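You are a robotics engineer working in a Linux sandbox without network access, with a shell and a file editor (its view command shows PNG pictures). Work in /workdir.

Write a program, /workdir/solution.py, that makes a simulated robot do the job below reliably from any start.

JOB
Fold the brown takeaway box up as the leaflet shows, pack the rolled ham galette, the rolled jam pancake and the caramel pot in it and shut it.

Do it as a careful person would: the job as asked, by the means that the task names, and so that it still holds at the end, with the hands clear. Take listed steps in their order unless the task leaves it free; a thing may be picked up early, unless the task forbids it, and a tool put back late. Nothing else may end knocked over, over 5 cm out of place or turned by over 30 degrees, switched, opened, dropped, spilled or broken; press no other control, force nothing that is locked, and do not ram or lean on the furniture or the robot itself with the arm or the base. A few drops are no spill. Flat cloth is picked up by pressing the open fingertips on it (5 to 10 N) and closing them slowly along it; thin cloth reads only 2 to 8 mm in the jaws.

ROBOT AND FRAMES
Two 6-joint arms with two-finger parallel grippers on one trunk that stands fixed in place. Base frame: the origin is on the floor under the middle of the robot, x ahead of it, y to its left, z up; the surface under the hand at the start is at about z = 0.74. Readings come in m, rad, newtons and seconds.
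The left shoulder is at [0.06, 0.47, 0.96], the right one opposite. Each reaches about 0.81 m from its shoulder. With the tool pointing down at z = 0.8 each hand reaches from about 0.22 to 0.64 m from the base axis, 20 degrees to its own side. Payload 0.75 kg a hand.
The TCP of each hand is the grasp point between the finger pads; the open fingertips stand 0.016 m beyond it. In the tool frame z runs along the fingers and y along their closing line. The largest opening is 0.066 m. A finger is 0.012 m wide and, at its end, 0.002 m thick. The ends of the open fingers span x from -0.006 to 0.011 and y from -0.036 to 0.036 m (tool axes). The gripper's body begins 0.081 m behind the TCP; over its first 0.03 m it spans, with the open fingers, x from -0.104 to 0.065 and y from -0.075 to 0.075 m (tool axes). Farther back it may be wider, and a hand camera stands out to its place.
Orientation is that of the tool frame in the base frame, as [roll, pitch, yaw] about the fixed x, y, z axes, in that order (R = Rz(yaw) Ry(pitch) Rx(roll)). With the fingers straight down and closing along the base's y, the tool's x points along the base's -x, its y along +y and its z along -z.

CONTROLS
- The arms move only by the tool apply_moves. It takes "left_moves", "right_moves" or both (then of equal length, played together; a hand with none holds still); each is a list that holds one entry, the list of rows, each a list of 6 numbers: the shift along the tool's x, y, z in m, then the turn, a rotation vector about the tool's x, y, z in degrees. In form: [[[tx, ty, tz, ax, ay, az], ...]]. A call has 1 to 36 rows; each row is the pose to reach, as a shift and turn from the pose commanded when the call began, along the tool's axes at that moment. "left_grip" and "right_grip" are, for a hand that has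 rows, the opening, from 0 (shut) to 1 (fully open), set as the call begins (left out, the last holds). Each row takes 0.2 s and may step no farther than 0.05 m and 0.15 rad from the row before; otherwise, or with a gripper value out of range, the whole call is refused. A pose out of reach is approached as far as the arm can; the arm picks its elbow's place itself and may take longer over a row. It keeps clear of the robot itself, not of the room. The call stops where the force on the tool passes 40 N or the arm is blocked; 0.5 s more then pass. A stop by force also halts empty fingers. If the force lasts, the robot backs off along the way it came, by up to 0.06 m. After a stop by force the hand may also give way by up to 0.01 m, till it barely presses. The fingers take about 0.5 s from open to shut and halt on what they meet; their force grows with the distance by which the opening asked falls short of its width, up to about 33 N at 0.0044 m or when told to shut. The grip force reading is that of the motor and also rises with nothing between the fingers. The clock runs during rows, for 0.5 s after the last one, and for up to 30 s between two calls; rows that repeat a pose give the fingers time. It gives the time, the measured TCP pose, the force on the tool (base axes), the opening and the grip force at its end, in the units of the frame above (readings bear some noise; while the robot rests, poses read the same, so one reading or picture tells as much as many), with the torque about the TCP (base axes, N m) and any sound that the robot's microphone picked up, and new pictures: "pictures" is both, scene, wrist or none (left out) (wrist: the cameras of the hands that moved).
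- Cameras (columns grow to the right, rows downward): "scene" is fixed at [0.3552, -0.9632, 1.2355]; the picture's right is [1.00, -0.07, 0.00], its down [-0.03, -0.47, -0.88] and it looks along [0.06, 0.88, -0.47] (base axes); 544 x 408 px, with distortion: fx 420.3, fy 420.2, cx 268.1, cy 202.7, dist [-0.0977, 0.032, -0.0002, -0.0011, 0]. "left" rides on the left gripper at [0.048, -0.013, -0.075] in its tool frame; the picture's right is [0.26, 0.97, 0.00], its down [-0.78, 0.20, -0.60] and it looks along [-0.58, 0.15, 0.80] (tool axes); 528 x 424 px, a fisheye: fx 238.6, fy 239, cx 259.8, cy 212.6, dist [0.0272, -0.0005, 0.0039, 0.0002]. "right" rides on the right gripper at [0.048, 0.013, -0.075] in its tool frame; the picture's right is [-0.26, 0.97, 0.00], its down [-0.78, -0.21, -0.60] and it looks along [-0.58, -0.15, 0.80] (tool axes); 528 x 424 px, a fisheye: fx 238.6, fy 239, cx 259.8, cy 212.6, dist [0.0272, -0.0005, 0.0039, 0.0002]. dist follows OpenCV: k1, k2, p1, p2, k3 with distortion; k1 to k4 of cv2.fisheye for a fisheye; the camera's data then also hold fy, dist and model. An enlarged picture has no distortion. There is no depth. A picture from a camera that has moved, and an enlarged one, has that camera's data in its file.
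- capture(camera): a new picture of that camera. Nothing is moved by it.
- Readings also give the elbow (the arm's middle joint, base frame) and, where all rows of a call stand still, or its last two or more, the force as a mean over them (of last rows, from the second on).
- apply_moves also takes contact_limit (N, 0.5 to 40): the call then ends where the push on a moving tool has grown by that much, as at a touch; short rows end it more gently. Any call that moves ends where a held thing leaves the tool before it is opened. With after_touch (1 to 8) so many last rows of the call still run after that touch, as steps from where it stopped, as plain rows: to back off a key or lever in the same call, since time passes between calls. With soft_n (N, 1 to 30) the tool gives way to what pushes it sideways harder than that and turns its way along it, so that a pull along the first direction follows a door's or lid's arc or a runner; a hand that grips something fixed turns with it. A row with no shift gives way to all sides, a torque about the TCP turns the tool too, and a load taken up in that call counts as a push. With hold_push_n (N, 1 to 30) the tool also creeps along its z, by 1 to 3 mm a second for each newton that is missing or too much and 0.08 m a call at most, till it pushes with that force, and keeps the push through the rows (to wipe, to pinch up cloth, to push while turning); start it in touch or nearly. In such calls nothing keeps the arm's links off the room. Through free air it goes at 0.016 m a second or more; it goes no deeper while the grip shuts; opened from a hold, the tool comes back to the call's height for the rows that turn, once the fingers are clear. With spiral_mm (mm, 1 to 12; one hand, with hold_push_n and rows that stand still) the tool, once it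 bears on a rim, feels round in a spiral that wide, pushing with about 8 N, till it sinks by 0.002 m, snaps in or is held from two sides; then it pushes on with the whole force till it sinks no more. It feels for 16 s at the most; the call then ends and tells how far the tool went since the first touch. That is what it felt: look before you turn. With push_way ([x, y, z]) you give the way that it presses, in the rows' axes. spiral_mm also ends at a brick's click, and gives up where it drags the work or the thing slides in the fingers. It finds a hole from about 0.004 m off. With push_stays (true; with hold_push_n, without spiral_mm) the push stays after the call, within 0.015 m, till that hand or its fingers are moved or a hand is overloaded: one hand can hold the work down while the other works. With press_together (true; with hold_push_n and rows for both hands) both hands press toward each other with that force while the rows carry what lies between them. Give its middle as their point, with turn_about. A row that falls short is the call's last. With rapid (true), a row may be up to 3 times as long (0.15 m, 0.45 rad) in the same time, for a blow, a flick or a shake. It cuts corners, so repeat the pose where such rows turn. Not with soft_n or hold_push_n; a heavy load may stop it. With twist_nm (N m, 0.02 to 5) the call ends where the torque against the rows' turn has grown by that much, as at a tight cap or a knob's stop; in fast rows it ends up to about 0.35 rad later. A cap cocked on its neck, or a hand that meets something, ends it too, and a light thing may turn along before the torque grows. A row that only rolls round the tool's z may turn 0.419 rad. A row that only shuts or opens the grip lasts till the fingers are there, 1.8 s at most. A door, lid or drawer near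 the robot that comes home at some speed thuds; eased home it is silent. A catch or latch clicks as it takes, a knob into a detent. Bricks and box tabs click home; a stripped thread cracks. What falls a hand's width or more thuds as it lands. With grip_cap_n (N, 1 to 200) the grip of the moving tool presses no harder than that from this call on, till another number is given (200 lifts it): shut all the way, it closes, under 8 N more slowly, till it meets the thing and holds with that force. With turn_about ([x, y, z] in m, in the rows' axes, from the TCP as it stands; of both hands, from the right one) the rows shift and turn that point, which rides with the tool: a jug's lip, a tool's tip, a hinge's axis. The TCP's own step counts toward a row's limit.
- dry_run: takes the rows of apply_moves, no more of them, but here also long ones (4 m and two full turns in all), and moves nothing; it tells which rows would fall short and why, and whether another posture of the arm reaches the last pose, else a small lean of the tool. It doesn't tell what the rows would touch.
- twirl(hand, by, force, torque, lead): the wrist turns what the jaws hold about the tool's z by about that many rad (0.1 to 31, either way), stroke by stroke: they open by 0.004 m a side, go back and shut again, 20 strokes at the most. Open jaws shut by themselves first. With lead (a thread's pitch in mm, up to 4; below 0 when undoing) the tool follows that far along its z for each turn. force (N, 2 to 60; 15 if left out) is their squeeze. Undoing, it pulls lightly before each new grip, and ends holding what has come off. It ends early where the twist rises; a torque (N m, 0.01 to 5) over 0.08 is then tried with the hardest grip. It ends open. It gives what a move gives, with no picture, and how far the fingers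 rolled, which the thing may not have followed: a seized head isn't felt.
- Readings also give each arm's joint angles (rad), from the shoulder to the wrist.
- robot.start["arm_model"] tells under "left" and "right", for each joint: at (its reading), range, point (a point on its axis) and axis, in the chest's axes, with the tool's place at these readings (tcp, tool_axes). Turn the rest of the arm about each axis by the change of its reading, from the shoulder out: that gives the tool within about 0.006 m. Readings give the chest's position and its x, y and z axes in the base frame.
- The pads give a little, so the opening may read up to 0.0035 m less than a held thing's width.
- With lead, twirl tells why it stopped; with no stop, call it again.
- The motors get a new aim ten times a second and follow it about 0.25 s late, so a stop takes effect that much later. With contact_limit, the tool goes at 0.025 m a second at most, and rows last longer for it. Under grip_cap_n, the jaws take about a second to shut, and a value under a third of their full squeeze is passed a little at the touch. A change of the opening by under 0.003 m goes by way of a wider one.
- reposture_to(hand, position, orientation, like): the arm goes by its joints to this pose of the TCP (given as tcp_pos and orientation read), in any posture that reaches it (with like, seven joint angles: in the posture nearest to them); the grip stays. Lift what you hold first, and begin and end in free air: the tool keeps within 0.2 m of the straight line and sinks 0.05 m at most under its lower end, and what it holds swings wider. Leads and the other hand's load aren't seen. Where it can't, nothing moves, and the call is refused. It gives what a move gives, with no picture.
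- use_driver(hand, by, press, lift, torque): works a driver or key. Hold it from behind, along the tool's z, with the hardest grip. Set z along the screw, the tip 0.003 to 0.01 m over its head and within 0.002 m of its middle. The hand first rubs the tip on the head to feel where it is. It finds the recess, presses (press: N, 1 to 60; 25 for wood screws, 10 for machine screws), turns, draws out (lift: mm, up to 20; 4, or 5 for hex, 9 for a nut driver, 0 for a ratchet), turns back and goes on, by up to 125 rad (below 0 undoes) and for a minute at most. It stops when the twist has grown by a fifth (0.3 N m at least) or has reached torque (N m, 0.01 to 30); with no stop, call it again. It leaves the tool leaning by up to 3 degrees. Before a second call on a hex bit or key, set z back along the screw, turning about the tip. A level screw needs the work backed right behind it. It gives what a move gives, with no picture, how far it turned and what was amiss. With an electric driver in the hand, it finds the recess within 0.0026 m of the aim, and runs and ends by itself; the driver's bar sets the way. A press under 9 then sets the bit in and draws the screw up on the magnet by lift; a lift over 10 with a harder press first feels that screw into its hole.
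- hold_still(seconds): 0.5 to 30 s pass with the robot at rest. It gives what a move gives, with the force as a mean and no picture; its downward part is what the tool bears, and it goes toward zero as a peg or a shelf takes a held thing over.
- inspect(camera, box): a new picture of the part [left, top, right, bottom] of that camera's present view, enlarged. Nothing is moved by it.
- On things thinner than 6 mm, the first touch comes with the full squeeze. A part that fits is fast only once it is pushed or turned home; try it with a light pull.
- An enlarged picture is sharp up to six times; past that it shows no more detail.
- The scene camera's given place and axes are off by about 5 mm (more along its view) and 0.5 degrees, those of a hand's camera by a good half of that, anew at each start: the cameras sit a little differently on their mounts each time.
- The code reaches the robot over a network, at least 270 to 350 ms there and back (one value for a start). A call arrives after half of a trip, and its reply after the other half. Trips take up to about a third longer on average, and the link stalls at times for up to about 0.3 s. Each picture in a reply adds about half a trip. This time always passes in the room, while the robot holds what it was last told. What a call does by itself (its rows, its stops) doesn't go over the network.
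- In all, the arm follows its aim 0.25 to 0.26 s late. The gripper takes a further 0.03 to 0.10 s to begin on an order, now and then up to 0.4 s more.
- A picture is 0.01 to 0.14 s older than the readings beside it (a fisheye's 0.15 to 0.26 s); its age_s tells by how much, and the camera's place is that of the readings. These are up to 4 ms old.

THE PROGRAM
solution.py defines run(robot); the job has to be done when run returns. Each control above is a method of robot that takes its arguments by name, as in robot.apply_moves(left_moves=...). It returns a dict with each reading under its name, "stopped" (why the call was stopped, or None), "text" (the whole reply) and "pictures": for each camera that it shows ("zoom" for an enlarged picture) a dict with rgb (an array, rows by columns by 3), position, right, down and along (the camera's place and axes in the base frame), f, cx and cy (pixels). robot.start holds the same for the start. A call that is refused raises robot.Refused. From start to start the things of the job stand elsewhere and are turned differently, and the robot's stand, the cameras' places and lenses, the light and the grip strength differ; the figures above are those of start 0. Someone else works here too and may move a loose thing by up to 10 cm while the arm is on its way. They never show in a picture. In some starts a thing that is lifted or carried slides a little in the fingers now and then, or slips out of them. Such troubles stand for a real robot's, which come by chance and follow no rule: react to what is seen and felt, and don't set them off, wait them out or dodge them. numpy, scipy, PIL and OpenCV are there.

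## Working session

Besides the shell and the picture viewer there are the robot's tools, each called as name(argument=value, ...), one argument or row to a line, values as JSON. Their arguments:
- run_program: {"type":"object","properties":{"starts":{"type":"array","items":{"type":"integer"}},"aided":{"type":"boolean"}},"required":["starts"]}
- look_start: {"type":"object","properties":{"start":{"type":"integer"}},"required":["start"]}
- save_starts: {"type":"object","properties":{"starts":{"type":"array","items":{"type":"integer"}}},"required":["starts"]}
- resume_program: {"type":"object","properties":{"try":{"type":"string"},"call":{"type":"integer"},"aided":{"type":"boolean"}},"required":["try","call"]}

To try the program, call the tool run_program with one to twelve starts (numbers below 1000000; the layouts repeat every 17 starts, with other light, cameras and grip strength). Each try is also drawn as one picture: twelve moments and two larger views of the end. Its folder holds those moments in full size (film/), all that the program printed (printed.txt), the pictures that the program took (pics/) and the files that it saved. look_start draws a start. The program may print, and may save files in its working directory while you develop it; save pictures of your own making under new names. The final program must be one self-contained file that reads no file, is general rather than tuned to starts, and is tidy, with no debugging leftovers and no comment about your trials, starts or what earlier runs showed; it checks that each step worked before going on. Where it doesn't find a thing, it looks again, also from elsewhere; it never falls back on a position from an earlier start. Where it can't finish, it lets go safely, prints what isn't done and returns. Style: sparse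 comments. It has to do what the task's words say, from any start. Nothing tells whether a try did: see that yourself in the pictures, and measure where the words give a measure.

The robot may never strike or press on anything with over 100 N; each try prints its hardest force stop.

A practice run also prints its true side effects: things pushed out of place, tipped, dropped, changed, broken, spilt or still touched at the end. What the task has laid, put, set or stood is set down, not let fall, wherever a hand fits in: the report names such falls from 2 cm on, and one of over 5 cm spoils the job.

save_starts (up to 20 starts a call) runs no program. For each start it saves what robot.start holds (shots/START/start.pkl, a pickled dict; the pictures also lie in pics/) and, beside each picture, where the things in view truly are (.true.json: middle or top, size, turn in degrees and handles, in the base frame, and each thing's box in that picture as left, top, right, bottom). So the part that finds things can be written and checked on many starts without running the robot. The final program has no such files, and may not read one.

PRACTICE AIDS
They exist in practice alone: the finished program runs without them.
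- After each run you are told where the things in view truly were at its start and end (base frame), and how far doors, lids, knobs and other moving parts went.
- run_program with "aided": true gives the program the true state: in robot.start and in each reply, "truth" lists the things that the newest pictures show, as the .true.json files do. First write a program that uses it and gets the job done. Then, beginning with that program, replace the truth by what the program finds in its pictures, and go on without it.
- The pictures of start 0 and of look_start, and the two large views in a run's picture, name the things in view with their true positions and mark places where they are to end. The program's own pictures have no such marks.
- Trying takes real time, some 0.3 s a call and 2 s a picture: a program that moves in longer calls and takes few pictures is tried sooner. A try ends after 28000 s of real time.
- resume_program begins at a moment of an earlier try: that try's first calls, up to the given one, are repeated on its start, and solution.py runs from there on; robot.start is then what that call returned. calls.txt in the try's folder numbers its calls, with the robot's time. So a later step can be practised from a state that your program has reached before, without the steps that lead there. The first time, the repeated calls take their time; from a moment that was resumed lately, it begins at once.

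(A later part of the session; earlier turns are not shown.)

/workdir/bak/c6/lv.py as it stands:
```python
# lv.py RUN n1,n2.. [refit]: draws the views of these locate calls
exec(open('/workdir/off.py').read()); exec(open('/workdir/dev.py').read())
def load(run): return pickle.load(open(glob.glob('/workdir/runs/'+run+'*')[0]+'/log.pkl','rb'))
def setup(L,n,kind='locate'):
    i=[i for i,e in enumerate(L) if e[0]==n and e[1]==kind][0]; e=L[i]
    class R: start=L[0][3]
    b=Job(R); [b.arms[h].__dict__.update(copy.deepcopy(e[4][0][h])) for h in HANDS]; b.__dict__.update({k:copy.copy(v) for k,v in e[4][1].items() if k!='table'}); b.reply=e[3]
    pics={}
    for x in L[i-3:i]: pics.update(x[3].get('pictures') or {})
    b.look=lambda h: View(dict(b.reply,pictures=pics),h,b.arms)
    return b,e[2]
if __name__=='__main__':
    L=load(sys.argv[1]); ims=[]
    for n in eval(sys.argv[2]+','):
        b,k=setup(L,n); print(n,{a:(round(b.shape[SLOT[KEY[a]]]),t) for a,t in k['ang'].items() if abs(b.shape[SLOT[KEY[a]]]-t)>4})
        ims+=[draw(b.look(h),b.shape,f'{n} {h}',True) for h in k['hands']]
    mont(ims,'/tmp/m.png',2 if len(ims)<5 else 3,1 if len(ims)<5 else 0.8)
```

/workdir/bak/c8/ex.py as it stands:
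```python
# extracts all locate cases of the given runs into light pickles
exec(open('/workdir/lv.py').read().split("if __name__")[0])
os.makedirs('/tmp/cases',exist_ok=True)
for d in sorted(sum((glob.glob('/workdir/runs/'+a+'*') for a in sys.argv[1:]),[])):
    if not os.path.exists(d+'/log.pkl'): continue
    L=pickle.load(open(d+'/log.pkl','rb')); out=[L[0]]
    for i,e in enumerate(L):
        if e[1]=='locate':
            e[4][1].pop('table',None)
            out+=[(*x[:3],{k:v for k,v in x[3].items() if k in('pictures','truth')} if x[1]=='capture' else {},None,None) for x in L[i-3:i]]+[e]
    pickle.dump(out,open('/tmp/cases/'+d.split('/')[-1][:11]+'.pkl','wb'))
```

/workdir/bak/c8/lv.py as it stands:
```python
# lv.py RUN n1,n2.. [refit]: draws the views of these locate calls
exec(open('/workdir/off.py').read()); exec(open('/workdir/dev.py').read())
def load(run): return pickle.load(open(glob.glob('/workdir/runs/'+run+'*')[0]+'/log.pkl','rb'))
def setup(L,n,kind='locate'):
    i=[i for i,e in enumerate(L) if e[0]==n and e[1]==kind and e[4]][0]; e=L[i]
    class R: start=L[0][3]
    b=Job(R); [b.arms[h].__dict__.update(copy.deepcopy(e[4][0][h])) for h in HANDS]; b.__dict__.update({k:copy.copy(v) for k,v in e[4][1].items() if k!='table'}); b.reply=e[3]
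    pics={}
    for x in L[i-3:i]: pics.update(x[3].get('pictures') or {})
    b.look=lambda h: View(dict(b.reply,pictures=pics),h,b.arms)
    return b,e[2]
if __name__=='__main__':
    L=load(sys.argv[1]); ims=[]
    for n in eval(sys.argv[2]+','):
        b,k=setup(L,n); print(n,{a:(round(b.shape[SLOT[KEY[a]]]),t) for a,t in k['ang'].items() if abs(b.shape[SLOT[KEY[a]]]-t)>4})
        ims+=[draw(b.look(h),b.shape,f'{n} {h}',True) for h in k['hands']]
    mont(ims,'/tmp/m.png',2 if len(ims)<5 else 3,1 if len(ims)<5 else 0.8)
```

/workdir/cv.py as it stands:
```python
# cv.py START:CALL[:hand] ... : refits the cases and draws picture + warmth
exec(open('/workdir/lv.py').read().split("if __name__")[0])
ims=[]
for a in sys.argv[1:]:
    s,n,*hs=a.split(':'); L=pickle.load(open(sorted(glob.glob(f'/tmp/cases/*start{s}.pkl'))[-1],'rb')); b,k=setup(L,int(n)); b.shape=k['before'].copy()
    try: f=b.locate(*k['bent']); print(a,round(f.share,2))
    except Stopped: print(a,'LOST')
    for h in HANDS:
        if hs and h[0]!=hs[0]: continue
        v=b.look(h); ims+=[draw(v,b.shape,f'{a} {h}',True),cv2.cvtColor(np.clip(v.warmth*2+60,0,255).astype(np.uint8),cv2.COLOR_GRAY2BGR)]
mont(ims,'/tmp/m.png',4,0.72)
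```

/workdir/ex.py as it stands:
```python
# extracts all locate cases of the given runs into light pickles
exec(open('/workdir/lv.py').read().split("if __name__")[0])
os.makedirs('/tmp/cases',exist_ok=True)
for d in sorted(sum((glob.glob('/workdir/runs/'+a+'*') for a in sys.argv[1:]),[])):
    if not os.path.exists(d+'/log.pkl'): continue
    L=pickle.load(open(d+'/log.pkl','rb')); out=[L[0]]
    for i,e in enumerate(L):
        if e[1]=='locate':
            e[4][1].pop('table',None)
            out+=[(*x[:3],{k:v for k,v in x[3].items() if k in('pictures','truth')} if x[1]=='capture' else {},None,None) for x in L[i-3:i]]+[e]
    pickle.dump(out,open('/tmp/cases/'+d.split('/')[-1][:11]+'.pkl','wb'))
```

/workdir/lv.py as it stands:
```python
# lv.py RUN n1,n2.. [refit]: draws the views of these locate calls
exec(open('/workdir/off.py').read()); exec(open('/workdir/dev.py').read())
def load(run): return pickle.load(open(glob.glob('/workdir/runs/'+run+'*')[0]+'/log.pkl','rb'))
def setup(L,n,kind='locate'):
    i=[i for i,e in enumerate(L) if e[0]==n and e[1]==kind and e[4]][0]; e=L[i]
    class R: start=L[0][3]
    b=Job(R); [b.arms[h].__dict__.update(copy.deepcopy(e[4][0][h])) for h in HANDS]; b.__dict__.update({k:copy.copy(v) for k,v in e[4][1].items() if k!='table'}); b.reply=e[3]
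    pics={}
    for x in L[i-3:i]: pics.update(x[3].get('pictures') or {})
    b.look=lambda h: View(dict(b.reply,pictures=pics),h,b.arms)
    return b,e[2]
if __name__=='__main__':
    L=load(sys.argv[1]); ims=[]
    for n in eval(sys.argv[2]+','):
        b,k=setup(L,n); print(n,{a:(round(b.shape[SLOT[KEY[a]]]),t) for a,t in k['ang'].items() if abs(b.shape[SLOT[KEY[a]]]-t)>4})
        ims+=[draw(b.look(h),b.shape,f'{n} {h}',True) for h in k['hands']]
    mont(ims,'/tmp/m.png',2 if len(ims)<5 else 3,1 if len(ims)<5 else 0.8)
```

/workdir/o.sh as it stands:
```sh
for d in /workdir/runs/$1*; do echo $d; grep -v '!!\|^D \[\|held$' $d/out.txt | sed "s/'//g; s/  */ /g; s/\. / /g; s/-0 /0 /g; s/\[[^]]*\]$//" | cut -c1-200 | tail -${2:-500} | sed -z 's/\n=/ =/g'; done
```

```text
truly, parts that move: brown takeaway box front wall turns from 90 (shut) to 0 (open) degrees: -0 at the start, -0 to 90.8 on the way, 89.5 at the end; brown takeaway box wall top turns from 90 (shut) to 0 (open) degrees: -0 at the start, -0 to 96.2 on the way, 90.1 at the end; brown takeaway box inner wall turns from 90 (shut) to 0 (open) degrees: -0 at the start, -0 to 109.9 on the way, 90.4 at the end; brown takeaway box right front ear turns from 90 (shut) to 0 (open) degrees: -0 at the start, -0 to 163.8 on the way, 89.6 at the end; brown takeaway box right side turns from 90 (shut) to 0 (open) degrees: 0 at the start, 0 to 128.9 on the way, 89.4 at the end; brown takeaway box left front ear turns from 90 (shut) to 0 (open) degrees: -0 at the start, -3.1 to 137 on the way, 89.6 at the end; brown takeaway box left side turns from 90 (shut) to 0 (open) degrees: 0 at the start, -0.2 to 136.5 on the way, 89.4 at the end; brown takeaway box back wall turns from 90 (shut) to 0 (open) degrees: -0 at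 the start, -0.3 to 90.5 on the way, 89.9 at the end

start 70: the program ran to its end; ended at 944 s after 427 calls; force stops 0; side effects: none; picture: runs/076_start70/film.png
truly, at the start (base frame, m): brown takeaway box middle [0.387, -0.111, 0.741], turned 173.0 degrees; rolled ham galette middle [0.627, 0.096, 0.752], turned -46.0 degrees; brown takeaway box inside top [0.386, -0.112, 0.743], turned 173.0 degrees; rolled jam pancake middle [0.46, 0.161, 0.752], turned 18.0 degrees; caramel pot middle [0.311, 0.138, 0.749], turned 36.0 degrees; brown takeaway box right side middle [0.267, -0.095, 0.741], turned to -0.0 degrees (shut 90.0, open 0.0); brown takeaway box right back ear middle [0.253, -0.205, 0.741], turned to 0.0 degrees (shut 90.0, open 0.0); brown takeaway box back wall middle [0.373, -0.221, 0.741], turned to -0.0 degrees (shut 90.0, open 0.0); brown takeaway box right front ear middle [0.281, 0.014, 0.741], turned to -0.0 degrees (shut 90.0, open 0.0); brown takeaway box front wall middle [0.401, -0.001, 0.741], turned to -0.0 degrees (shut 90.0, open 0.0); brown takeaway box right lid wing middle [0.25, -0.315, 0.741], turned to 0.0 degrees (shut 90.0, open 0.0); brown takeaway box lid middle [0.359, -0.325, 0.741], turned to 0.0 degrees (shut 90.0, open 0.0); brown takeaway box left side middle [0.506, -0.126, 0.741], turned to 0.0 degrees (shut 90.0, open 0.0); brown takeaway box wall top middle [0.404, 0.029, 0.741], turned to -0.0 degrees (shut 90.0, open 0.0); brown takeaway box left back ear middle [0.492, -0.235, 0.741], turned to 0.0 degrees (shut 90.0, open 0.0); brown takeaway box inner wall middle [0.408, 0.058, 0.741], turned to -0.0 degrees (shut 90.0, open 0.0)
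truly, at the end (base frame, m): brown takeaway box wall top middle [0.371, 0.043, 0.795], turned to 89.1 degrees (shut 90.0, open 0.0); brown takeaway box right front ear middle [0.306, 0.042, 0.768], turned to 89.6 degrees (shut 90.0, open 0.0); brown takeaway box right lid wing middle [0.282, -0.041, 0.771], turned to 93.0 degrees (shut 90.0, open 0.0); brown takeaway box lid middle [0.371, -0.044, 0.791], turned to 92.6 degrees (shut 90.0, open 0.0); brown takeaway box right side middle [0.276, -0.039, 0.768], turned to 89.5 degrees (shut 90.0, open 0.0); brown takeaway box inner wall middle [0.371, 0.039, 0.769], turned to 91.2 degrees (shut 90.0, open 0.0); brown takeaway box lid flap middle [0.371, 0.036, 0.766], turned to 86.3 degrees (shut 90.0, open 0.0); brown takeaway box front wall middle [0.371, 0.046, 0.768], turned to 89.5 degrees (shut 90.0, open 0.0); brown takeaway box right back ear middle [0.306, -0.119, 0.768], turned to 89.6 degrees (shut 90.0, open 0.0); brown takeaway box back wall middle [0.371, -0.123, 0.768], turned to 89.8 degrees (shut 90.0, open 0.0); brown takeaway box left side middle [0.465, -0.038, 0.768], turned to 89.5 degrees (shut 90.0, open 0.0); box leaflet middle [0.716, -0.375, 0.873], turned -95.0 degrees
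truly, parts that move: brown takeaway box right side turns from 90 (shut) to 0 (open) degrees: -0 at the start, -0 to 133.7 on the way, 89.5 at the end; brown takeaway box right back ear turns from 90 (shut) to 0 (open) degrees: 0 at the start, -1.8 to 172 on the way, 89.6 at the end; brown takeaway box back wall turns from 90 (shut) to 0 (open) degrees: -0 at the start, -0.7 to 90.5 on the way, 89.8 at the end; brown takeaway box right front ear turns from 90 (shut) to 0 (open) degrees: -0 at the start, -0.1 to 164.2 on the way, 89.6 at the end; brown takeaway box front wall turns from 90 (shut) to 0 (open) degrees: -0 at the start, -0 to 90.6 on the way, 89.5 at the end; brown takeaway box right lid wing turns from 90 (shut) to 0 (open) degrees: 0 at the start, -0.6 to 172 on the way, 93 at the end; brown takeaway box lid turns from 90 (shut) to 0 (open) degrees: 0 at the start, -1.4 to 92.6 on the way, 92.6 at the end; brown takeaway box left side turns from 90 (shut) to 0 (open) degrees: 0 at the start, 0 to 136 on the way, 89.5 at the end

start 71: the program ran to its end; ended at 670 s after 333 calls; force stops 0; side effects: none; picture: runs/076_start71/film.png
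truly, at the start (base frame, m): brown takeaway box middle [0.35, -0.248, 0.741], turned 138.0 degrees; rolled ham galette middle [0.489, 0.06, 0.752], turned 113.0 degrees; brown takeaway box inside top [0.348, -0.249, 0.743], turned 138.0 degrees; rolled jam pancake middle [0.266, 0.092, 0.752], turned -5.0 degrees; caramel pot middle [0.335, 0.002, 0.749], turned -179.0 degrees; brown takeaway box left side middle [0.439, -0.329, 0.741], turned to -0.0 degrees (shut 90.0, open 0.0); brown takeaway box left back ear middle [0.365, -0.41, 0.741], turned to 0.0 degrees (shut 90.0, open 0.0); brown takeaway box left front ear middle [0.513, -0.247, 0.741], turned to -0.0 degrees (shut 90.0, open 0.0); brown takeaway box back wall middle [0.275, -0.33, 0.741], turned to -0.0 degrees (shut 90.0, open 0.0); brown takeaway box front wall middle [0.424, -0.166, 0.741], turned to -0.0 degrees (shut 90.0, open 0.0); brown takeaway box wall top middle [0.444, -0.144, 0.741], turned to -0.0 degrees (shut 90.0, open 0.0); brown takeaway box left lid wing middle [0.284, -0.485, 0.741], turned to 0.0 degrees (shut 90.0, open 0.0); brown takeaway box right front ear middle [0.334, -0.085, 0.741], turned to -0.0 degrees (shut 90.0, open 0.0); brown takeaway box inner wall middle [0.464, -0.122, 0.741], turned to -0.0 degrees (shut 90.0, open 0.0); box leaflet middle [0.721, -0.338, 0.873], turned -94.0 degrees; brown takeaway box lid middle [0.204, -0.408, 0.741], turned to -0.0 degrees (shut 90.0, open 0.0)
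truly, at the end (base frame, m): brown takeaway box middle [0.369, -0.028, 0.741], turned -179.0 degrees; rolled ham galette middle [0.456, 0.143, 0.752], turned 152.0 degrees; brown takeaway box inside top [0.369, -0.03, 0.743], turned -179.0 degrees; rolled jam pancake middle [0.503, 0.216, 0.752], turned -30.0 degrees; caramel pot middle [0.342, 0.242, 0.749], turned -180.0 degrees; brown takeaway box wall top middle [0.368, 0.053, 0.795], turned to 89.3 degrees (shut 90.0, open 0.0); brown takeaway box front wall middle [0.368, 0.056, 0.768], turned to 89.5 degrees (shut 90.0, open 0.0); brown takeaway box inner wall middle [0.368, 0.049, 0.769], turned to 90.0 degrees (shut 90.0, open 0.0); brown takeaway box lid middle [0.373, -0.244, 0.741], turned to 0.0 degrees (shut 90.0, open 0.0); brown takeaway box back wall middle [0.371, -0.139, 0.741], turned to -0.0 degrees (shut 90.0, open 0.0); brown takeaway box right front ear middle [0.303, 0.052, 0.768], turned to 89.6 degrees (shut 90.0, open 0.0); brown takeaway box right back ear middle [0.277, -0.14, 0.768], turned to 0.3 degrees (shut 90.0, open 0.0); brown takeaway box left back ear middle [0.465, -0.137, 0.768], turned to -0.7 degrees (shut 90.0, open 0.0); brown takeaway box right lid wing middle [0.263, -0.249, 0.742], turned to 0.2 degrees (shut 90.0, open 0.0); brown takeaway box left lid wing middle [0.483, -0.246, 0.742], turned to 0.5 degrees (shut 90.0, open 0.0); brown takeaway box lid flap middle [0.374, -0.345, 0.742], turned to 0.0 degrees (shut 90.0, open 0.0)
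truly, parts that move: brown takeaway box left side turns from 90 (shut) to 0 (open) degrees: -0 at the start, -0 to 136.8 on the way, 89.6 at the end; brown takeaway box left back ear turns from 90 (shut) to 0 (open) degrees: 0 at the start, -3.6 to 1.1 on the way, -0.7 at the end; brown takeaway box left front ear turns from 90 (shut) to 0 (open) degrees: -0 at the start, -3.7 to 137.8 on the way, 89.6 at the end; brown takeaway box back wall turns from 90 (shut) to 0 (open) degrees: -0 at the start, -1.1 to 0.5 on the way, -0 at the end; brown takeaway box front wall turns from 90 (shut) to 0 (open) degrees: -0 at the start, -0 to 90.9 on the way, 89.5 at the end; brown takeaway box wall top turns from 90 (shut) to 0 (open) degrees: -0 at the start, -0 to 96.5 on the way, 89.3 at the end; brown takeaway box left lid wing turns from 90 (shut) to 0 (open) degrees: 0 at the start, 0 to 0.5 on the way, 0.5 at the end; brown takeaway box right front ear turns from 90 (shut) to 0 (open) degrees: -0 at the start, -0 to 163.4 on the way, 89.6 at the end

start 72: the program ran to its end; ended at 898 s after 400 calls; force stops 0; side effects: none; picture: runs/076_start72/film.png
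truly, at the start (base frame, m): brown takeaway box middle [0.443, -0.17, 0.741], turned -175.0 degrees; rolled ham galette middle [0.573, 0.129, 0.752], turned -94.0 degrees; brown takeaway box inside top [0.443, -0.172, 0.743], turned -175.0 degrees; rolled jam pancake middle [0.423, 0.247, 0.752], turned 57.0 degrees; caramel pot middle [0.321, 0.147, 0.749], turned 75.0 degrees; brown takeaway box right front ear middle [0.313, -0.072, 0.741], turned to -0.0 degrees (shut 90.0, open 0.0); brown takeaway box inner wall middle [0.427, -0.001, 0.741], turned to -0.0 degrees (shut 90.0, open 0.0); brown takeaway box right side middle [0.323, -0.181, 0.741], turned to 0.0 degrees (shut 90.0, open 0.0); brown takeaway box wall top middle [0.43, -0.03, 0.741], turned to -0.0 degrees (shut 90.0, open 0.0); brown takeaway box front wall middle [0.433, -0.06, 0.741], turned to -0.0 degrees (shut 90.0, open 0.0); brown takeaway box right back ear middle [0.334, -0.291, 0.741], turned to 0.0 degrees (shut 90.0, open 0.0); brown takeaway box left front ear middle [0.553, -0.049, 0.741], turned to -0.0 degrees (shut 90.0, open 0.0); brown takeaway box back wall middle [0.454, -0.28, 0.741], turned to -0.0 degrees (shut 90.0, open 0.0)
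truly, at the end (base frame, m): brown takeaway box wall top middle [0.371, 0.049, 0.795], turned to 88.7 degrees (shut 90.0, open 0.0); brown takeaway box right lid wing middle [0.282, -0.035, 0.771], turned to 93.6 degrees (shut 90.0, open 0.0); brown takeaway box lid middle [0.371, -0.037, 0.791], turned to 92.4 degrees (shut 90.0, open 0.0); brown takeaway box right side middle [0.276, -0.032, 0.768], turned to 89.5 degrees (shut 90.0, open 0.0); brown takeaway box inner wall middle [0.371, 0.045, 0.769], turned to 90.9 degrees (shut 90.0, open 0.0); brown takeaway box lid flap middle [0.371, 0.042, 0.766], turned to 87.3 degrees (shut 90.0, open 0.0); brown takeaway box front wall middle [0.371, 0.052, 0.768], turned to 89.5 degrees (shut 90.0, open 0.0); brown takeaway box right back ear middle [0.306, -0.113, 0.768], turned to 89.6 degrees (shut 90.0, open 0.0); brown takeaway box back wall middle [0.371, -0.116, 0.768], turned to 89.9 degrees (shut 90.0, open 0.0); brown takeaway box left side middle [0.465, -0.032, 0.768], turned to 89.5 degrees (shut 90.0, open 0.0)
truly, parts that move: brown takeaway box right front ear turns from 90 (shut) to 0 (open) degrees: -0 at the start, -1.2 to 164.9 on the way, 89.6 at the end; brown takeaway box inner wall turns from 90 (shut) to 0 (open) degrees: -0 at the start, -0 to 110.7 on the way, 90.9 at the end; brown takeaway box right side turns from 90 (shut) to 0 (open) degrees: 0 at the start, 0 to 135.3 on the way, 89.5 at the end; brown takeaway box wall top turns from 90 (shut) to 0 (open) degrees: -0 at the start, -0 to 97 on the way, 88.7 at the end; brown takeaway box front wall turns from 90 (shut) to 0 (open) degrees: -0 at the start, -0 to 90.6 on the way, 89.5 at the end; brown takeaway box right back ear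 turns from 90 (shut) to 0 (open) degrees: 0 at the start, -1.5 to 172 on the way, 89.6 at the end; brown takeaway box left front ear turns from 90 (shut) to 0 (open) degrees: -0 at the start, -1.4 to 134.8 on the way, 89.6 at the end; brown takeaway box back wall turns from 90 (shut) to 0 (open) degrees: -0 at the start, -1 to 90.5 on the way, 89.9 at the end

start 74: the program ran to its end; ended at 910 s after 402 calls; force stops 0; side effects: none; picture: runs/076_start74/film.png
truly, at the start (base frame, m): brown takeaway box middle [0.387, -0.067, 0.741], turned -161.0 degrees; rolled ham galette middle [0.697, 0.179, 0.752], turned -130.0 degrees; brown takeaway box inside top [0.387, -0.069, 0.743], turned -161.0 degrees; rolled jam pancake middle [0.376, 0.236, 0.752], turned -68.0 degrees; caramel pot middle [0.525, 0.143, 0.749], turned 11.0 degrees; brown takeaway box right side middle [0.273, -0.107, 0.741], turned to 0.0 degrees (shut 90.0, open 0.0); brown takeaway box front wall middle [0.35, 0.038, 0.741], turned to -0.0 degrees (shut 90.0, open 0.0); brown takeaway box back wall middle [0.423, -0.172, 0.741], turned to -0.0 degrees (shut 90.0, open 0.0); brown takeaway box right front ear middle [0.237, -0.003, 0.741], turned to -0.0 degrees (shut 90.0, open 0.0); brown takeaway box right back ear middle [0.309, -0.211, 0.741], turned to 0.0 degrees (shut 90.0, open 0.0); brown takeaway box wall top middle [0.34, 0.066, 0.741], turned to -0.0 degrees (shut 90.0, open 0.0); brown takeaway box left side middle [0.501, -0.027, 0.741], turned to 0.0 degrees (shut 90.0, open 0.0); brown takeaway box inner wall middle [0.331, 0.094, 0.741], turned to -0.0 degrees (shut 90.0, open 0.0); brown takeaway box left front ear middle [0.464, 0.077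, 0.741], turned to -0.0 degrees (shut 90.0, open 0.0); brown takeaway box left back ear middle [0.537, -0.131, 0.741], turned to 0.0 degrees (shut 90.0, open 0.0); brown takeaway box lid middle [0.458, -0.271, 0.741], turned to 0.0 degrees (shut 90.0, open 0.0)
truly, at the end (base frame, m): brown takeaway box wall top middle [0.376, 0.049, 0.795], turned to 89.6 degrees (shut 90.0, open 0.0); brown takeaway box right lid wing middle [0.288, -0.035, 0.771], turned to 92.9 degrees (shut 90.0, open 0.0); brown takeaway box lid middle [0.376, -0.037, 0.791], turned to 92.6 degrees (shut 90.0, open 0.0); brown takeaway box right side middle [0.282, -0.032, 0.768], turned to 89.5 degrees (shut 90.0, open 0.0); brown takeaway box inner wall middle [0.376, 0.045, 0.768], turned to 89.7 degrees (shut 90.0, open 0.0); brown takeaway box lid flap middle [0.376, 0.041, 0.766], turned to 87.6 degrees (shut 90.0, open 0.0); brown takeaway box front wall middle [0.376, 0.052, 0.768], turned to 89.5 degrees (shut 90.0, open 0.0); brown takeaway box right back ear middle [0.311, -0.113, 0.768], turned to 89.6 degrees (shut 90.0, open 0.0); brown takeaway box back wall middle [0.376, -0.116, 0.768], turned to 89.8 degrees (shut 90.0, open 0.0); brown takeaway box left side middle [0.471, -0.032, 0.768], turned to 89.5 degrees (shut 90.0, open 0.0); box leaflet middle [0.742, -0.185, 0.873], turned -96.0 degrees
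truly, parts that move: brown takeaway box right side turns from 90 (shut) to 0 (open) degrees: 0 at the start, 0 to 131.2 on the way, 89.5 at the end; brown takeaway box front wall turns from 90 (shut) to 0 (open) degrees: -0 at the start, -0.1 to 90.6 on the way, 89.5 at the end; brown takeaway box back wall turns from 90 (shut) to 0 (open) degrees: -0 at the start, -0.7 to 90.5 on the way, 89.8 at the end; brown takeaway box right front ear turns from 90 (shut) to 0 (open) degrees: -0 at the start, -0 to 160.3 on the way, 89.6 at the end; brown takeaway box right back ear turns from 90 (shut) to 0 (open) degrees: 0 at the start, -1.8 to 172 on the way, 89.6 at the end; brown takeaway box wall top turns from 90 (shut) to 0 (open) degrees: -0 at the start, -0 to 96.8 on the way, 89.6 at the end; brown takeaway box left side turns from 90 (shut) to 0 (open) degrees: 0 at the start, -0.1 to 136.7 on the way, 89.5 at the end; brown takeaway box inner wall turns from 90 (shut) to 0 (open) degrees: -0 at the start, -0 to 109.3 on the way, 89.7 at the end

start 75: the program ran to its end; ended at 878 s after 396 calls; force stops 0; side effects: none; picture: runs/076_start75/film.png
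truly, at the start (base frame, m): brown takeaway box middle [0.375, -0.18, 0.741], turned 164.0 degrees; rolled ham galette middle [0.536, 0.096, 0.752], turned -24.0 degrees; brown takeaway box inside top [0.375, -0.182, 0.743], turned 164.0 degrees; rolled jam pancake middle [0.369, 0.114, 0.752], turned 86.0 degrees; caramel pot middle [0.341, 0.234, 0.749], turned 78.0 degrees; brown takeaway box inner wall middle [0.423, -0.017, 0.741], turned to -0.0 degrees (shut 90.0, open 0.0); brown takeaway box back wall middle [0.344, -0.287, 0.741], turned to -0.0 degrees (shut 90.0, open 0.0); brown takeaway box right side middle [0.26, -0.146, 0.741], turned to 0.0 degrees (shut 90.0, open 0.0); brown takeaway box wall top middle [0.415, -0.045, 0.741], turned to -0.0 degrees (shut 90.0, open 0.0); brown takeaway box left side middle [0.491, -0.215, 0.741], turned to 0.0 degrees (shut 90.0, open 0.0); brown takeaway box front wall middle [0.407, -0.074, 0.741], turned to -0.0 degrees (shut 90.0, open 0.0); brown takeaway box right front ear middle [0.291, -0.041, 0.741], turned to -0.0 degrees (shut 90.0, open 0.0); brown takeaway box right back ear middle [0.229, -0.252, 0.741], turned to 0.0 degrees (shut 90.0, open 0.0); brown takeaway box left back ear middle [0.46, -0.32, 0.741], turned to 0.0 degrees (shut 90.0, open 0.0); brown takeaway box left front ear middle [0.522, -0.109, 0.741], turned to -0.0 degrees (shut 90.0, open 0.0); brown takeaway box lid middle [0.314, -0.388, 0.741], turned to 0.0 degrees (shut 90.0, open 0.0)
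truly, at the end (base frame, m): brown takeaway box wall top middle [0.379, 0.049, 0.795], turned to 90.0 degrees (shut 90.0, open 0.0); brown takeaway box right front ear middle [0.314, 0.048, 0.768], turned to 89.6 degrees (shut 90.0, open 0.0); brown takeaway box right lid wing middle [0.291, -0.036, 0.771], turned to 93.4 degrees (shut 90.0, open 0.0); brown takeaway box lid middle [0.38, -0.038, 0.792], turned to 92.4 degrees (shut 90.0, open 0.0); brown takeaway box right side middle [0.285, -0.033, 0.768], turned to 89.5 degrees (shut 90.0, open 0.0); brown takeaway box lid flap middle [0.379, 0.041, 0.767], turned to 86.9 degrees (shut 90.0, open 0.0); brown takeaway box inner wall middle [0.379, 0.045, 0.768], turned to 89.9 degrees (shut 90.0, open 0.0); brown takeaway box front wall middle [0.379, 0.052, 0.768], turned to 89.5 degrees (shut 90.0, open 0.0); brown takeaway box right back ear middle [0.315, -0.114, 0.768], turned to 89.6 degrees (shut 90.0, open 0.0); brown takeaway box back wall middle [0.38, -0.117, 0.768], turned to 89.6 degrees (shut 90.0, open 0.0); brown takeaway box left side middle [0.474, -0.032, 0.768], turned to 89.5 degrees (shut 90.0, open 0.0); box leaflet middle [0.764, -0.226, 0.873], turned -94.0 degrees
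truly, parts that move: brown takeaway box inner wall turns from 90 (shut) to 0 (open) degrees: -0 at the start, -0 to 109 on the way, 89.9 at the end; brown takeaway box back wall turns from 90 (shut) to 0 (open) degrees: -0 at the start, -0.5 to 90.5 on the way, 89.6 at the end; brown takeaway box right side turns from 90 (shut) to 0 (open) degrees: 0 at the start, 0 to 131.2 on the way, 89.5 at the end; brown takeaway box wall top turns from 90 (shut) to 0 (open) degrees: -0 at the start, -0 to 97.6 on the way, 90 at the end; brown takeaway box left side turns from 90 (shut) to 0 (open) degrees: 0 at the start, 0 to 136.8 on the way, 89.5 at the end; brown takeaway box front wall turns from 90 (shut) to 0 (open) degrees: -0 at the start, -0 to 90.6 on the way, 89.5 at the end; brown takeaway box right front ear turns from 90 (shut) to 0 (open) degrees: -0 at the start, -0 to 164.1 on the way, 89.6 at the end; brown takeaway box right back ear turns from 90 (shut) to 0 (open) degrees: 0 at the start, -1.8 to 172 on the way, 89.6 at the end

start 78: the program ran to its end; ended at 869 s after 391 calls; force stops 0; side effects: none; picture: runs/076_start78/film.png
truly, at the start (base frame, m): brown takeaway box middle [0.398, -0.172, 0.741], turned -157.0 degrees; rolled ham galette middle [0.543, 0.2, 0.752], turned 7.0 degrees; brown takeaway box inside top [0.398, -0.174, 0.743], turned -157.0 degrees; rolled jam pancake middle [0.383, 0.099, 0.752], turned 67.0 degrees; caramel pot middle [0.288, 0.239, 0.749], turned -166.0 degrees; brown takeaway box right side middle [0.286, -0.219, 0.741], turned to 0.0 degrees (shut 90.0, open 0.0); brown takeaway box back wall middle [0.44, -0.275, 0.741], turned to -0.0 degrees (shut 90.0, open 0.0); brown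 takeaway box front wall middle [0.355, -0.07, 0.741], turned to -0.0 degrees (shut 90.0, open 0.0); brown takeaway box right back ear middle [0.329, -0.32, 0.741], turned to 0.0 degrees (shut 90.0, open 0.0); brown takeaway box right front ear middle [0.244, -0.117, 0.741], turned to -0.0 degrees (shut 90.0, open 0.0); brown takeaway box wall top middle [0.344, -0.042, 0.741], turned to -0.0 degrees (shut 90.0, open 0.0); brown takeaway box left side middle [0.509, -0.126, 0.741], turned to 0.0 degrees (shut 90.0, open 0.0); brown takeaway box inner wall middle [0.333, -0.015, 0.741], turned to -0.0 degrees (shut 90.0, open 0.0); brown takeaway box left back ear middle [0.551, -0.228, 0.741], turned to 0.0 degrees (shut 90.0, open 0.0); brown takeaway box left front ear middle [0.467, -0.025, 0.741], turned to -0.0 degrees (shut 90.0, open 0.0); brown takeaway box lid middle [0.481, -0.372, 0.741], turned to 0.0 degrees (shut 90.0, open 0.0)
truly, at the end (base frame, m): brown takeaway box middle [0.369, -0.033, 0.741], turned -180.0 degrees; brown takeaway box wall top middle [0.368, 0.048, 0.795], turned to 89.5 degrees (shut 90.0, open 0.0); brown takeaway box right front ear middle [0.304, 0.048, 0.768], turned to 89.6 degrees (shut 90.0, open 0.0); brown takeaway box right lid wing middle [0.281, -0.036, 0.771], turned to 93.4 degrees (shut 90.0, open 0.0); brown takeaway box lid middle [0.369, -0.038, 0.791], turned to 92.3 degrees (shut 90.0, open 0.0); brown takeaway box right side middle [0.275, -0.033, 0.768], turned to 89.5 degrees (shut 90.0, open 0.0); brown takeaway box inner wall middle [0.369, 0.045, 0.768], turned to 90.2 degrees (shut 90.0, open 0.0); brown takeaway box lid flap middle [0.369, 0.041, 0.766], turned to 87.4 degrees (shut 90.0, open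 0.0); brown takeaway box front wall middle [0.368, 0.052, 0.768], turned to 89.5 degrees (shut 90.0, open 0.0); brown takeaway box right back ear middle [0.305, -0.114, 0.768], turned to 89.6 degrees (shut 90.0, open 0.0); brown takeaway box back wall middle [0.37, -0.117, 0.768], turned to 89.9 degrees (shut 90.0, open 0.0); brown takeaway box left side middle [0.463, -0.032, 0.768], turned to 89.5 degrees (shut 90.0, open 0.0); box leaflet middle [0.711, -0.214, 0.873], turned -86.0 degrees
truly, parts that move: brown takeaway box right side turns from 90 (shut) to 0 (open) degrees: 0 at the start, 0 to 134.3 on the way, 89.5 at the end; brown takeaway box back wall turns from 90 (shut) to 0 (open) degrees: -0 at the start, -0.7 to 90.5 on the way, 89.9 at the end; brown takeaway box front wall turns from 90 (shut) to 0 (open) degrees: -0 at the start, -0 to 90.6 on the way, 89.5 at the end; brown takeaway box right back ear turns from 90 (shut) to 0 (open) degrees: 0 at the start, -2 to 172 on the way, 89.6 at the end; brown takeaway box right front ear turns from 90 (shut) to 0 (open) degrees: -0 at the start, -0.5 to 163.9 on the way, 89.6 at the end; brown takeaway box wall top turns from 90 (shut) to 0 (open) degrees: -0 at the start, -0 to 96.9 on the way, 89.5 at the end; brown takeaway box left side turns from 90 (shut) to 0 (open) degrees: 0 at the start, 0 to 135.7 on the way, 89.5 at the end; brown takeaway box inner wall turns from 90 (shut) to 0 (open) degrees: -0 at the start, -0 to 109.4 on the way, 90.2 at the end

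start 79: the program ran to its end; ended at 961 s after 424 calls; force stops 0; side effects: none; picture: runs/076_start79/film.png
truly, at the start (base frame, m): brown takeaway box middle [0.433, -0.241, 0.741], turned -167.0 degrees; rolled ham galette middle [0.552, 0.102, 0.752], turned 109.0 degrees; brown takeaway box inside top [0.433, -0.242, 0.743], turned -167.0 degrees; rolled jam pancake middle [0.366, 0.132, 0.752], turned -30.0 degrees; caramel pot middle [0.419, 0.031, 0.749], turned -15.0 degrees; brown takeaway box back wall middle [0.457, -0.349, 0.741], turned to -0.0 degrees (shut 90.0, open 0.0); brown takeaway box right side middle [0.315, -0.268, 0.741], turned to 0.0 degrees (shut 90.0, open 0.0); brown takeaway box right back ear middle [0.34, -0.375, 0.741], turned to 0.0 degrees (shut 90.0, open 0.0); brown takeaway box left side middle [0.55, -0.214, 0.741], turned to 0.0 degrees (shut 90.0, open 0.0); brown takeaway box front wall middle [0.408, -0.133, 0.741], turned to -0.0 degrees (shut 90.0, open 0.0); brown takeaway box left back ear middle [0.575, -0.321, 0.741], turned to 0.0 degrees (shut 90.0, open 0.0); brown takeaway box right front ear middle [0.291, -0.16, 0.741], turned to -0.0 degrees (shut 90.0, open 0.0); brown takeaway box wall top middle [0.401, -0.104, 0.741], turned to -0.0 degrees (shut 90.0, open 0.0); brown takeaway box lid middle [0.481, -0.452, 0.741], turned to 0.0 degrees (shut 90.0, open 0.0); brown takeaway box inner wall middle [0.395, -0.075, 0.741], turned to -0.0 degrees (shut 90.0, open 0.0); brown takeaway box left front ear middle [0.526, -0.107, 0.741], turned to -0.0 degrees (shut 90.0, open 0.0)
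truly, at the end (base frame, m): brown takeaway box middle [0.371, -0.026, 0.741], turned -179.0 degrees; brown takeaway box wall top middle [0.369, 0.055, 0.795], turned to 89.9 degrees (shut 90.0, open 0.0); brown takeaway box right front ear middle [0.304, 0.053, 0.768], turned to 89.6 degrees (shut 90.0, open 0.0); brown takeaway box right lid wing middle [0.283, -0.031, 0.771], turned to 94.0 degrees (shut 90.0, open 0.0); brown takeaway box lid middle [0.371, -0.031, 0.792], turned to 92.4 degrees (shut 90.0, open 0.0); brown takeaway box right side middle [0.277, -0.028, 0.768], turned to 89.5 degrees (shut 90.0, open 0.0); brown takeaway box lid flap middle [0.369, 0.048, 0.767], turned to 86.3 degrees (shut 90.0, open 0.0); brown takeaway box inner wall middle [0.369, 0.052, 0.768], turned to 90.6 degrees (shut 90.0, open 0.0); brown takeaway box front wall middle [0.369, 0.058, 0.768], turned to 89.5 degrees (shut 90.0, open 0.0); brown takeaway box right back ear middle [0.308, -0.108, 0.768], turned to 89.6 degrees (shut 90.0, open 0.0); brown takeaway box back wall middle [0.373, -0.11, 0.768], turned to 89.5 degrees (shut 90.0, open 0.0); brown takeaway box left side middle [0.465, -0.023, 0.768], turned to 89.5 degrees (shut 90.0, open 0.0); box leaflet middle [0.785, -0.213, 0.873], turned -101.0 degrees
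truly, parts that move: brown takeaway box back wall turns from 90 (shut) to 0 (open) degrees: -0 at the start, -0.8 to 90.5 on the way, 89.5 at the end; brown takeaway box right side turns from 90 (shut) to 0 (open) degrees: 0 at the start, 0 to 133.6 on the way, 89.5 at the end; brown takeaway box right back ear turns from 90 (shut) to 0 (open) degrees: 0 at the start, -0.7 to 172 on the way, 89.6 at the end; brown takeaway box left side turns from 90 (shut) to 0 (open) degrees: 0 at the start, 0 to 137.5 on the way, 89.5 at the end; brown takeaway box front wall turns from 90 (shut) to 0 (open) degrees: -0 at the start, -0 to 90.6 on the way, 89.5 at the end; brown takeaway box left back ear turns from 90 (shut) to 0 (open) degrees: 0 at the start, -4.5 to 172 on the way, 89.6 at the end; brown takeaway box right front ear turns from 90 (shut) to 0 (open) degrees: -0 at the start, -0.1 to 162.5 on the way, 89.6 at the end; brown takeaway box wall top turns from 90 (shut) to 0 (open) degrees: -0 at the start, -0 to 97.3 on the way, 89.9 at the end
```

```bash
cd /workdir; for s in 54 71; do sh o.sh 076_start$s | sed -n '/front wall/,$p' | cut -c1-170 | head -28; done; sh o.sh 076_start57 | sed -n '/tuck/,$p' | cut -c1-150 | head -40
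```

```text
L184 Sp61 F43 @365 -121 0 e 1 -2 -0.2  =184 front wall
L219 Sp88 EFp90 EFn90 F90 T72 I108 @384 -70 0 e 1 1 -0.0 {I: (90, 108), T: (90, 72)}
 >> 221 seat_front heard: click, click
L231 T94 I85 @384 -69 0 e 1 0 -0.0 295 0.89 {T: (46, 94), F: (54, 90), I: (49, 85)}
L234 @384 -69 0 e 1 0 -0.0 208 0.87 {T: (55, 94), F: (69, 90), I: (50, 85)}
L240 @384 -66 0 e 1 0 -0.0 {T: (55, 94), I: (50, 85), F: (71, 90)}
L264 I88 @388 -64 1 e 1 -1 -0.1 
L276 I85 @388 -62 2 e 1 -1 -0.3 302 0.89 {T: (49, 94), F: (55, 90), I: (48, 85)}
L279 @388 -62 2 e 1 -1 -0.1 {T: (64, 94), I: (47, 85)}
L285 @380 -69 0 e 1 0 -0.2 {I: (47, 85), T: (64, 94)}
L309 I88 @384 -68 1 e 1 -1 0.0 
L321 I85 @384 -68 1 e 1 0 -0.3 292 0.89 {T: (48, 94), F: (55, 90), I: (47, 85)}
L324 @384 -68 1 e 0 0 -0.2 202 0.88 {T: (60, 94), F: (68, 90), I: (47, 85)}
L330 @380 -69 0 e 1 0 -0.2 {I: (46, 85), T: (59, 94), F: (69, 90)}
L354 I88 @387 -73 0 e 1 4 0.1 39 0.89 {T: (8, 92)}
L366 I85 @386 -73 1 e 1 0 -0.3 296 0.88 {T: (46, 94), F: (54, 90), I: (48, 85)}
EXC 366 Failed(the card does not stay as folded) 
L183 Sp62 F44 @364 -123 0 e 2 3 -0.1  =183 front wall
L187 @379 -72 -1 e 1 3 -0.0 162 0.80 
L215 Sp88 EFp90 F90 T72 EFn90 I108 @384 -75 0 e 1 3 0.0 52 0.83 {I: (90, 108), T: (90, 72)}
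 >> 217 seat_front heard: click, click
L227 T94 I85 @383 -75 1 e 1 2 -0.3 263 0.82  =227 inner wall
L230 @383 -75 1 e 1 5 -0.2 126 0.62 
L236 @364 -32 0 e 2 2 0.0 LOST 
D stop the box is not seen
L247 @364 -31 0 e 1 2 -0.3 254 0.79 {EBp: (90, -1)} =247 far back ear
L250 @364 -30 0 e 1 5 -0.3 121 0.58 {EBp: (86, -1)}
L255 I88 @364 -28 0 e 1 3 -0.3 LOST {EBp: (86, -1)}
D stop the box is not seen
L266 T91 @364 -28 0 e 1 2 0.1 246 0.77 {EBp: (86, -1), EBn: (90, 0)} =266 near back ear
L269 @364 -28 0 e 1 5 -0.1 119 0.58 {EBn: (90, 0), EBp: (82, -1)}
L275 @366 -34 0 e 1 4 0.0 LOST {EBn: (90, 0), EBp: (82, -1)}
D stop the box is not seen
L286 @366 -35 0 e 1 2 0.1 258 0.81 {EBn: (90, 0), EBp: (82, -1)}
L289 @366 -34 0 e 1 1 0.0 LOST {EBn: (90, 0), EBp: (82, -1)}
D stop the box is not seen
L300 @366 -35 0 e 1 2 0.2 258 0.82 {EBn: (90, 0), EBp: (82, -1)}
L303 @366 -34 0 e 0 5 -0.1 115 0.57 {EBn: (90, 0), EBp: (74, -1)}
L308 @366 -33 0 e 0 4 -0.3 LOST {EBn: (90, 0), EBp: (74, -1)}
D stop the box is not seen
L319 @366 -33 0 e 1 1 -0.2 257 0.81 {EBn: (90, 0), EBp: (74, -1)}
L322 @366 -33 0 e 1 2 -0.1 LOST {EBn: (90, 0), EBp: (74, -1)}
D stop the box is not seen
L333 @366 -33 0 e 1 1 -0.2 258 0.81 {EBn: (90, 0), EBp: (74, -1)}
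EXC 333 Failed(the card does not stay as folded) 
L300 K53 @366 -29 0 e 0 0 -0.0  =300 tuck
L308 T90 @366 -28 0 e -1 1 -0.3 
D rake galette
F313 galette true [ 642 232 752 -169 0] uv [277 258.] err 5 1 0 False
D carry galette [647 234 12.] -> [417 -31 90.] lean 24 off -2 cpu 32
F316 galette true [ 642 232 752 -169 0] uv [277 258.] err 4 0 0 True
L322 B24 @366 -28 0 e -1 1 -0.3 228 0.85 
S323 seen -5 true 5 z 12 tilt 10
F328 galette true [417 -27 755 89 0] uv [50 1.] err 0 -6 0 True
D carry pancake [365 241 111.] -> [315 -32 90.] lean 7 off 0 cpu 33
F331 pancake true [366 240 752 -68 0] uv [ 1 268.] err 0 1 -1 True
L337 @372 -76 12 e -1 3 -1.3 203 0.77 
S338 seen None true 48 z -6 tilt 28
D stage stop the left arm does not reach that far
D carry pot [514 148 0.] -> [490 180 0.] lean 0 off 0 cpu 36
F354 pot true [515 148 749 11 0] uv [186 192.] err 0 0 0 True
S359 seen None true 0 z 11 tilt 0
F364 pot true [488 183 749 10 0] uv [166 231.] err 0 0 0 True
D carry pot [488 182 0.] -> [490 180 0.] lean 0 off 0 cpu 38
F367 pot true [488 183 749 10 0] uv [166 231.] err 0 0 0 True
S372 seen None true 1 z 12 tilt 1
F377 pot true [494 180 749 10 0] uv [171 227.] err 0 0 0 True
D carry pot [494 180 0.] -> [490 180 0.] lean 0 off 0 cpu 39
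F380 pot true [494 180 749 10 0] uv [171 227.] err 0 -1 0 True
S385 seen None true 1 z 9 tilt 0
F390 pot true [490 182 749 9 0] uv [168 230.] err 0 0 0 True
D carry pot [490 182 0.] -> [490 180 0.] lean 0 off 0 cpu 41
F393 pot true [490 182 749 9 0] uv [168 230.] err 0 0 0 True
S398 seen None true 0 z 11 tilt 0
F403 pot true [491 179 749 9 0] uv [168 227.] err 0 0 0 True
D carry pot [492 178 0.] -> [490 180 0.] lean 0 off 0 cpu 42
F406 pot true [491 179 749 9 0] uv [168 227.] err 0 0 0 True
S411 seen None true 2 z 12 tilt 0
F416 pot true [491 183 749 9 0] uv [169 231.] err 0 0 0 True
D carry pot [491 182 0.] -> [490 180 0.] lean 0 off 0 cpu 44
F419 pot true [491 183 749 9 0] uv [169 231.] err 0 0 0 True
S424 seen None true 0 z 11 tilt 0
F429 pot true [491 179 749 9 0] uv [168 227.] err 0 0 0 True
D carry pot [492 178 0.] -> [490 180 0.] lean 0 off 0 cpu 45
F432 pot true [491 179 749 9 0] uv [168 227.] err -1 0 0 True
```

```bash
cd /workdir; python3 ex.py 076; python3 cv.py 54:231 71:230 71:236 71:247
```

```text
54:231 0.89Traceback (most recent call last):
  File "/workdir/cv.py", line 10, in <module>
    v=b.look(h); ims+=[draw(v,b.shape,f'{a} {h}',True),cv2.cvtColor(np.clip(v.warmth*2+60,0,255).astype(np.uint8),cv2.COLOR_GRAY2BGR)]
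                                                                            ^^^^^^^^
AttributeError: 'View' object has no attribute 'warmth'
```

View /tmp/m.png

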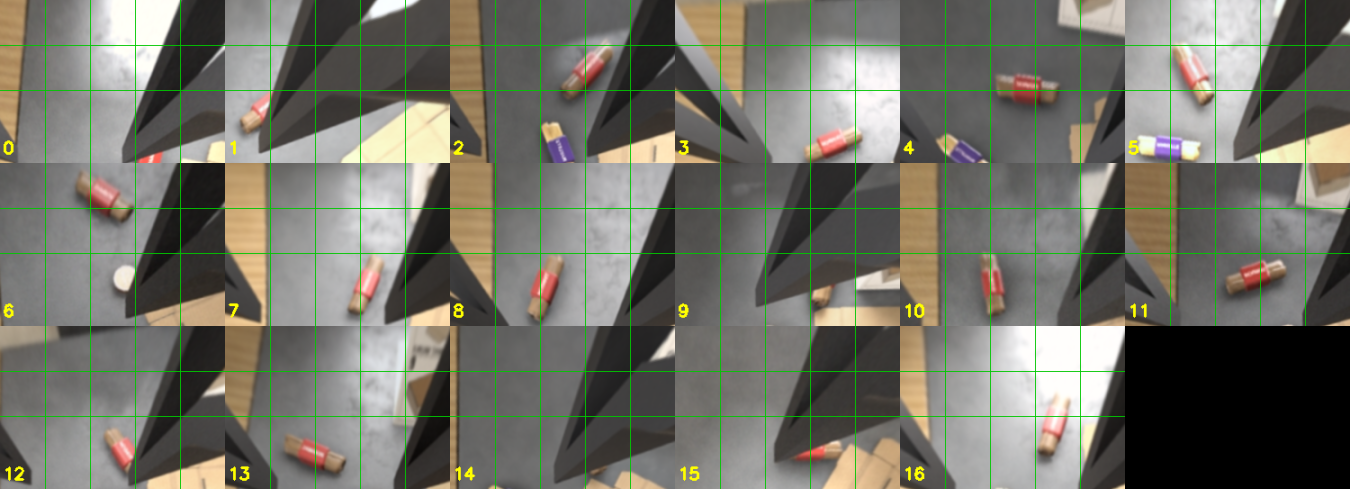

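```bash
cd /workdir; sed -i 's/np.clip(v.warmth\*2+60,0,255)/(v.card*127+128)/' cv.py; python3 cv.py 54:231 71:230 71:236 71:247
```

```text
54:231 0.89
71:230 0.62
71:236 LOST
71:247 0.79
```

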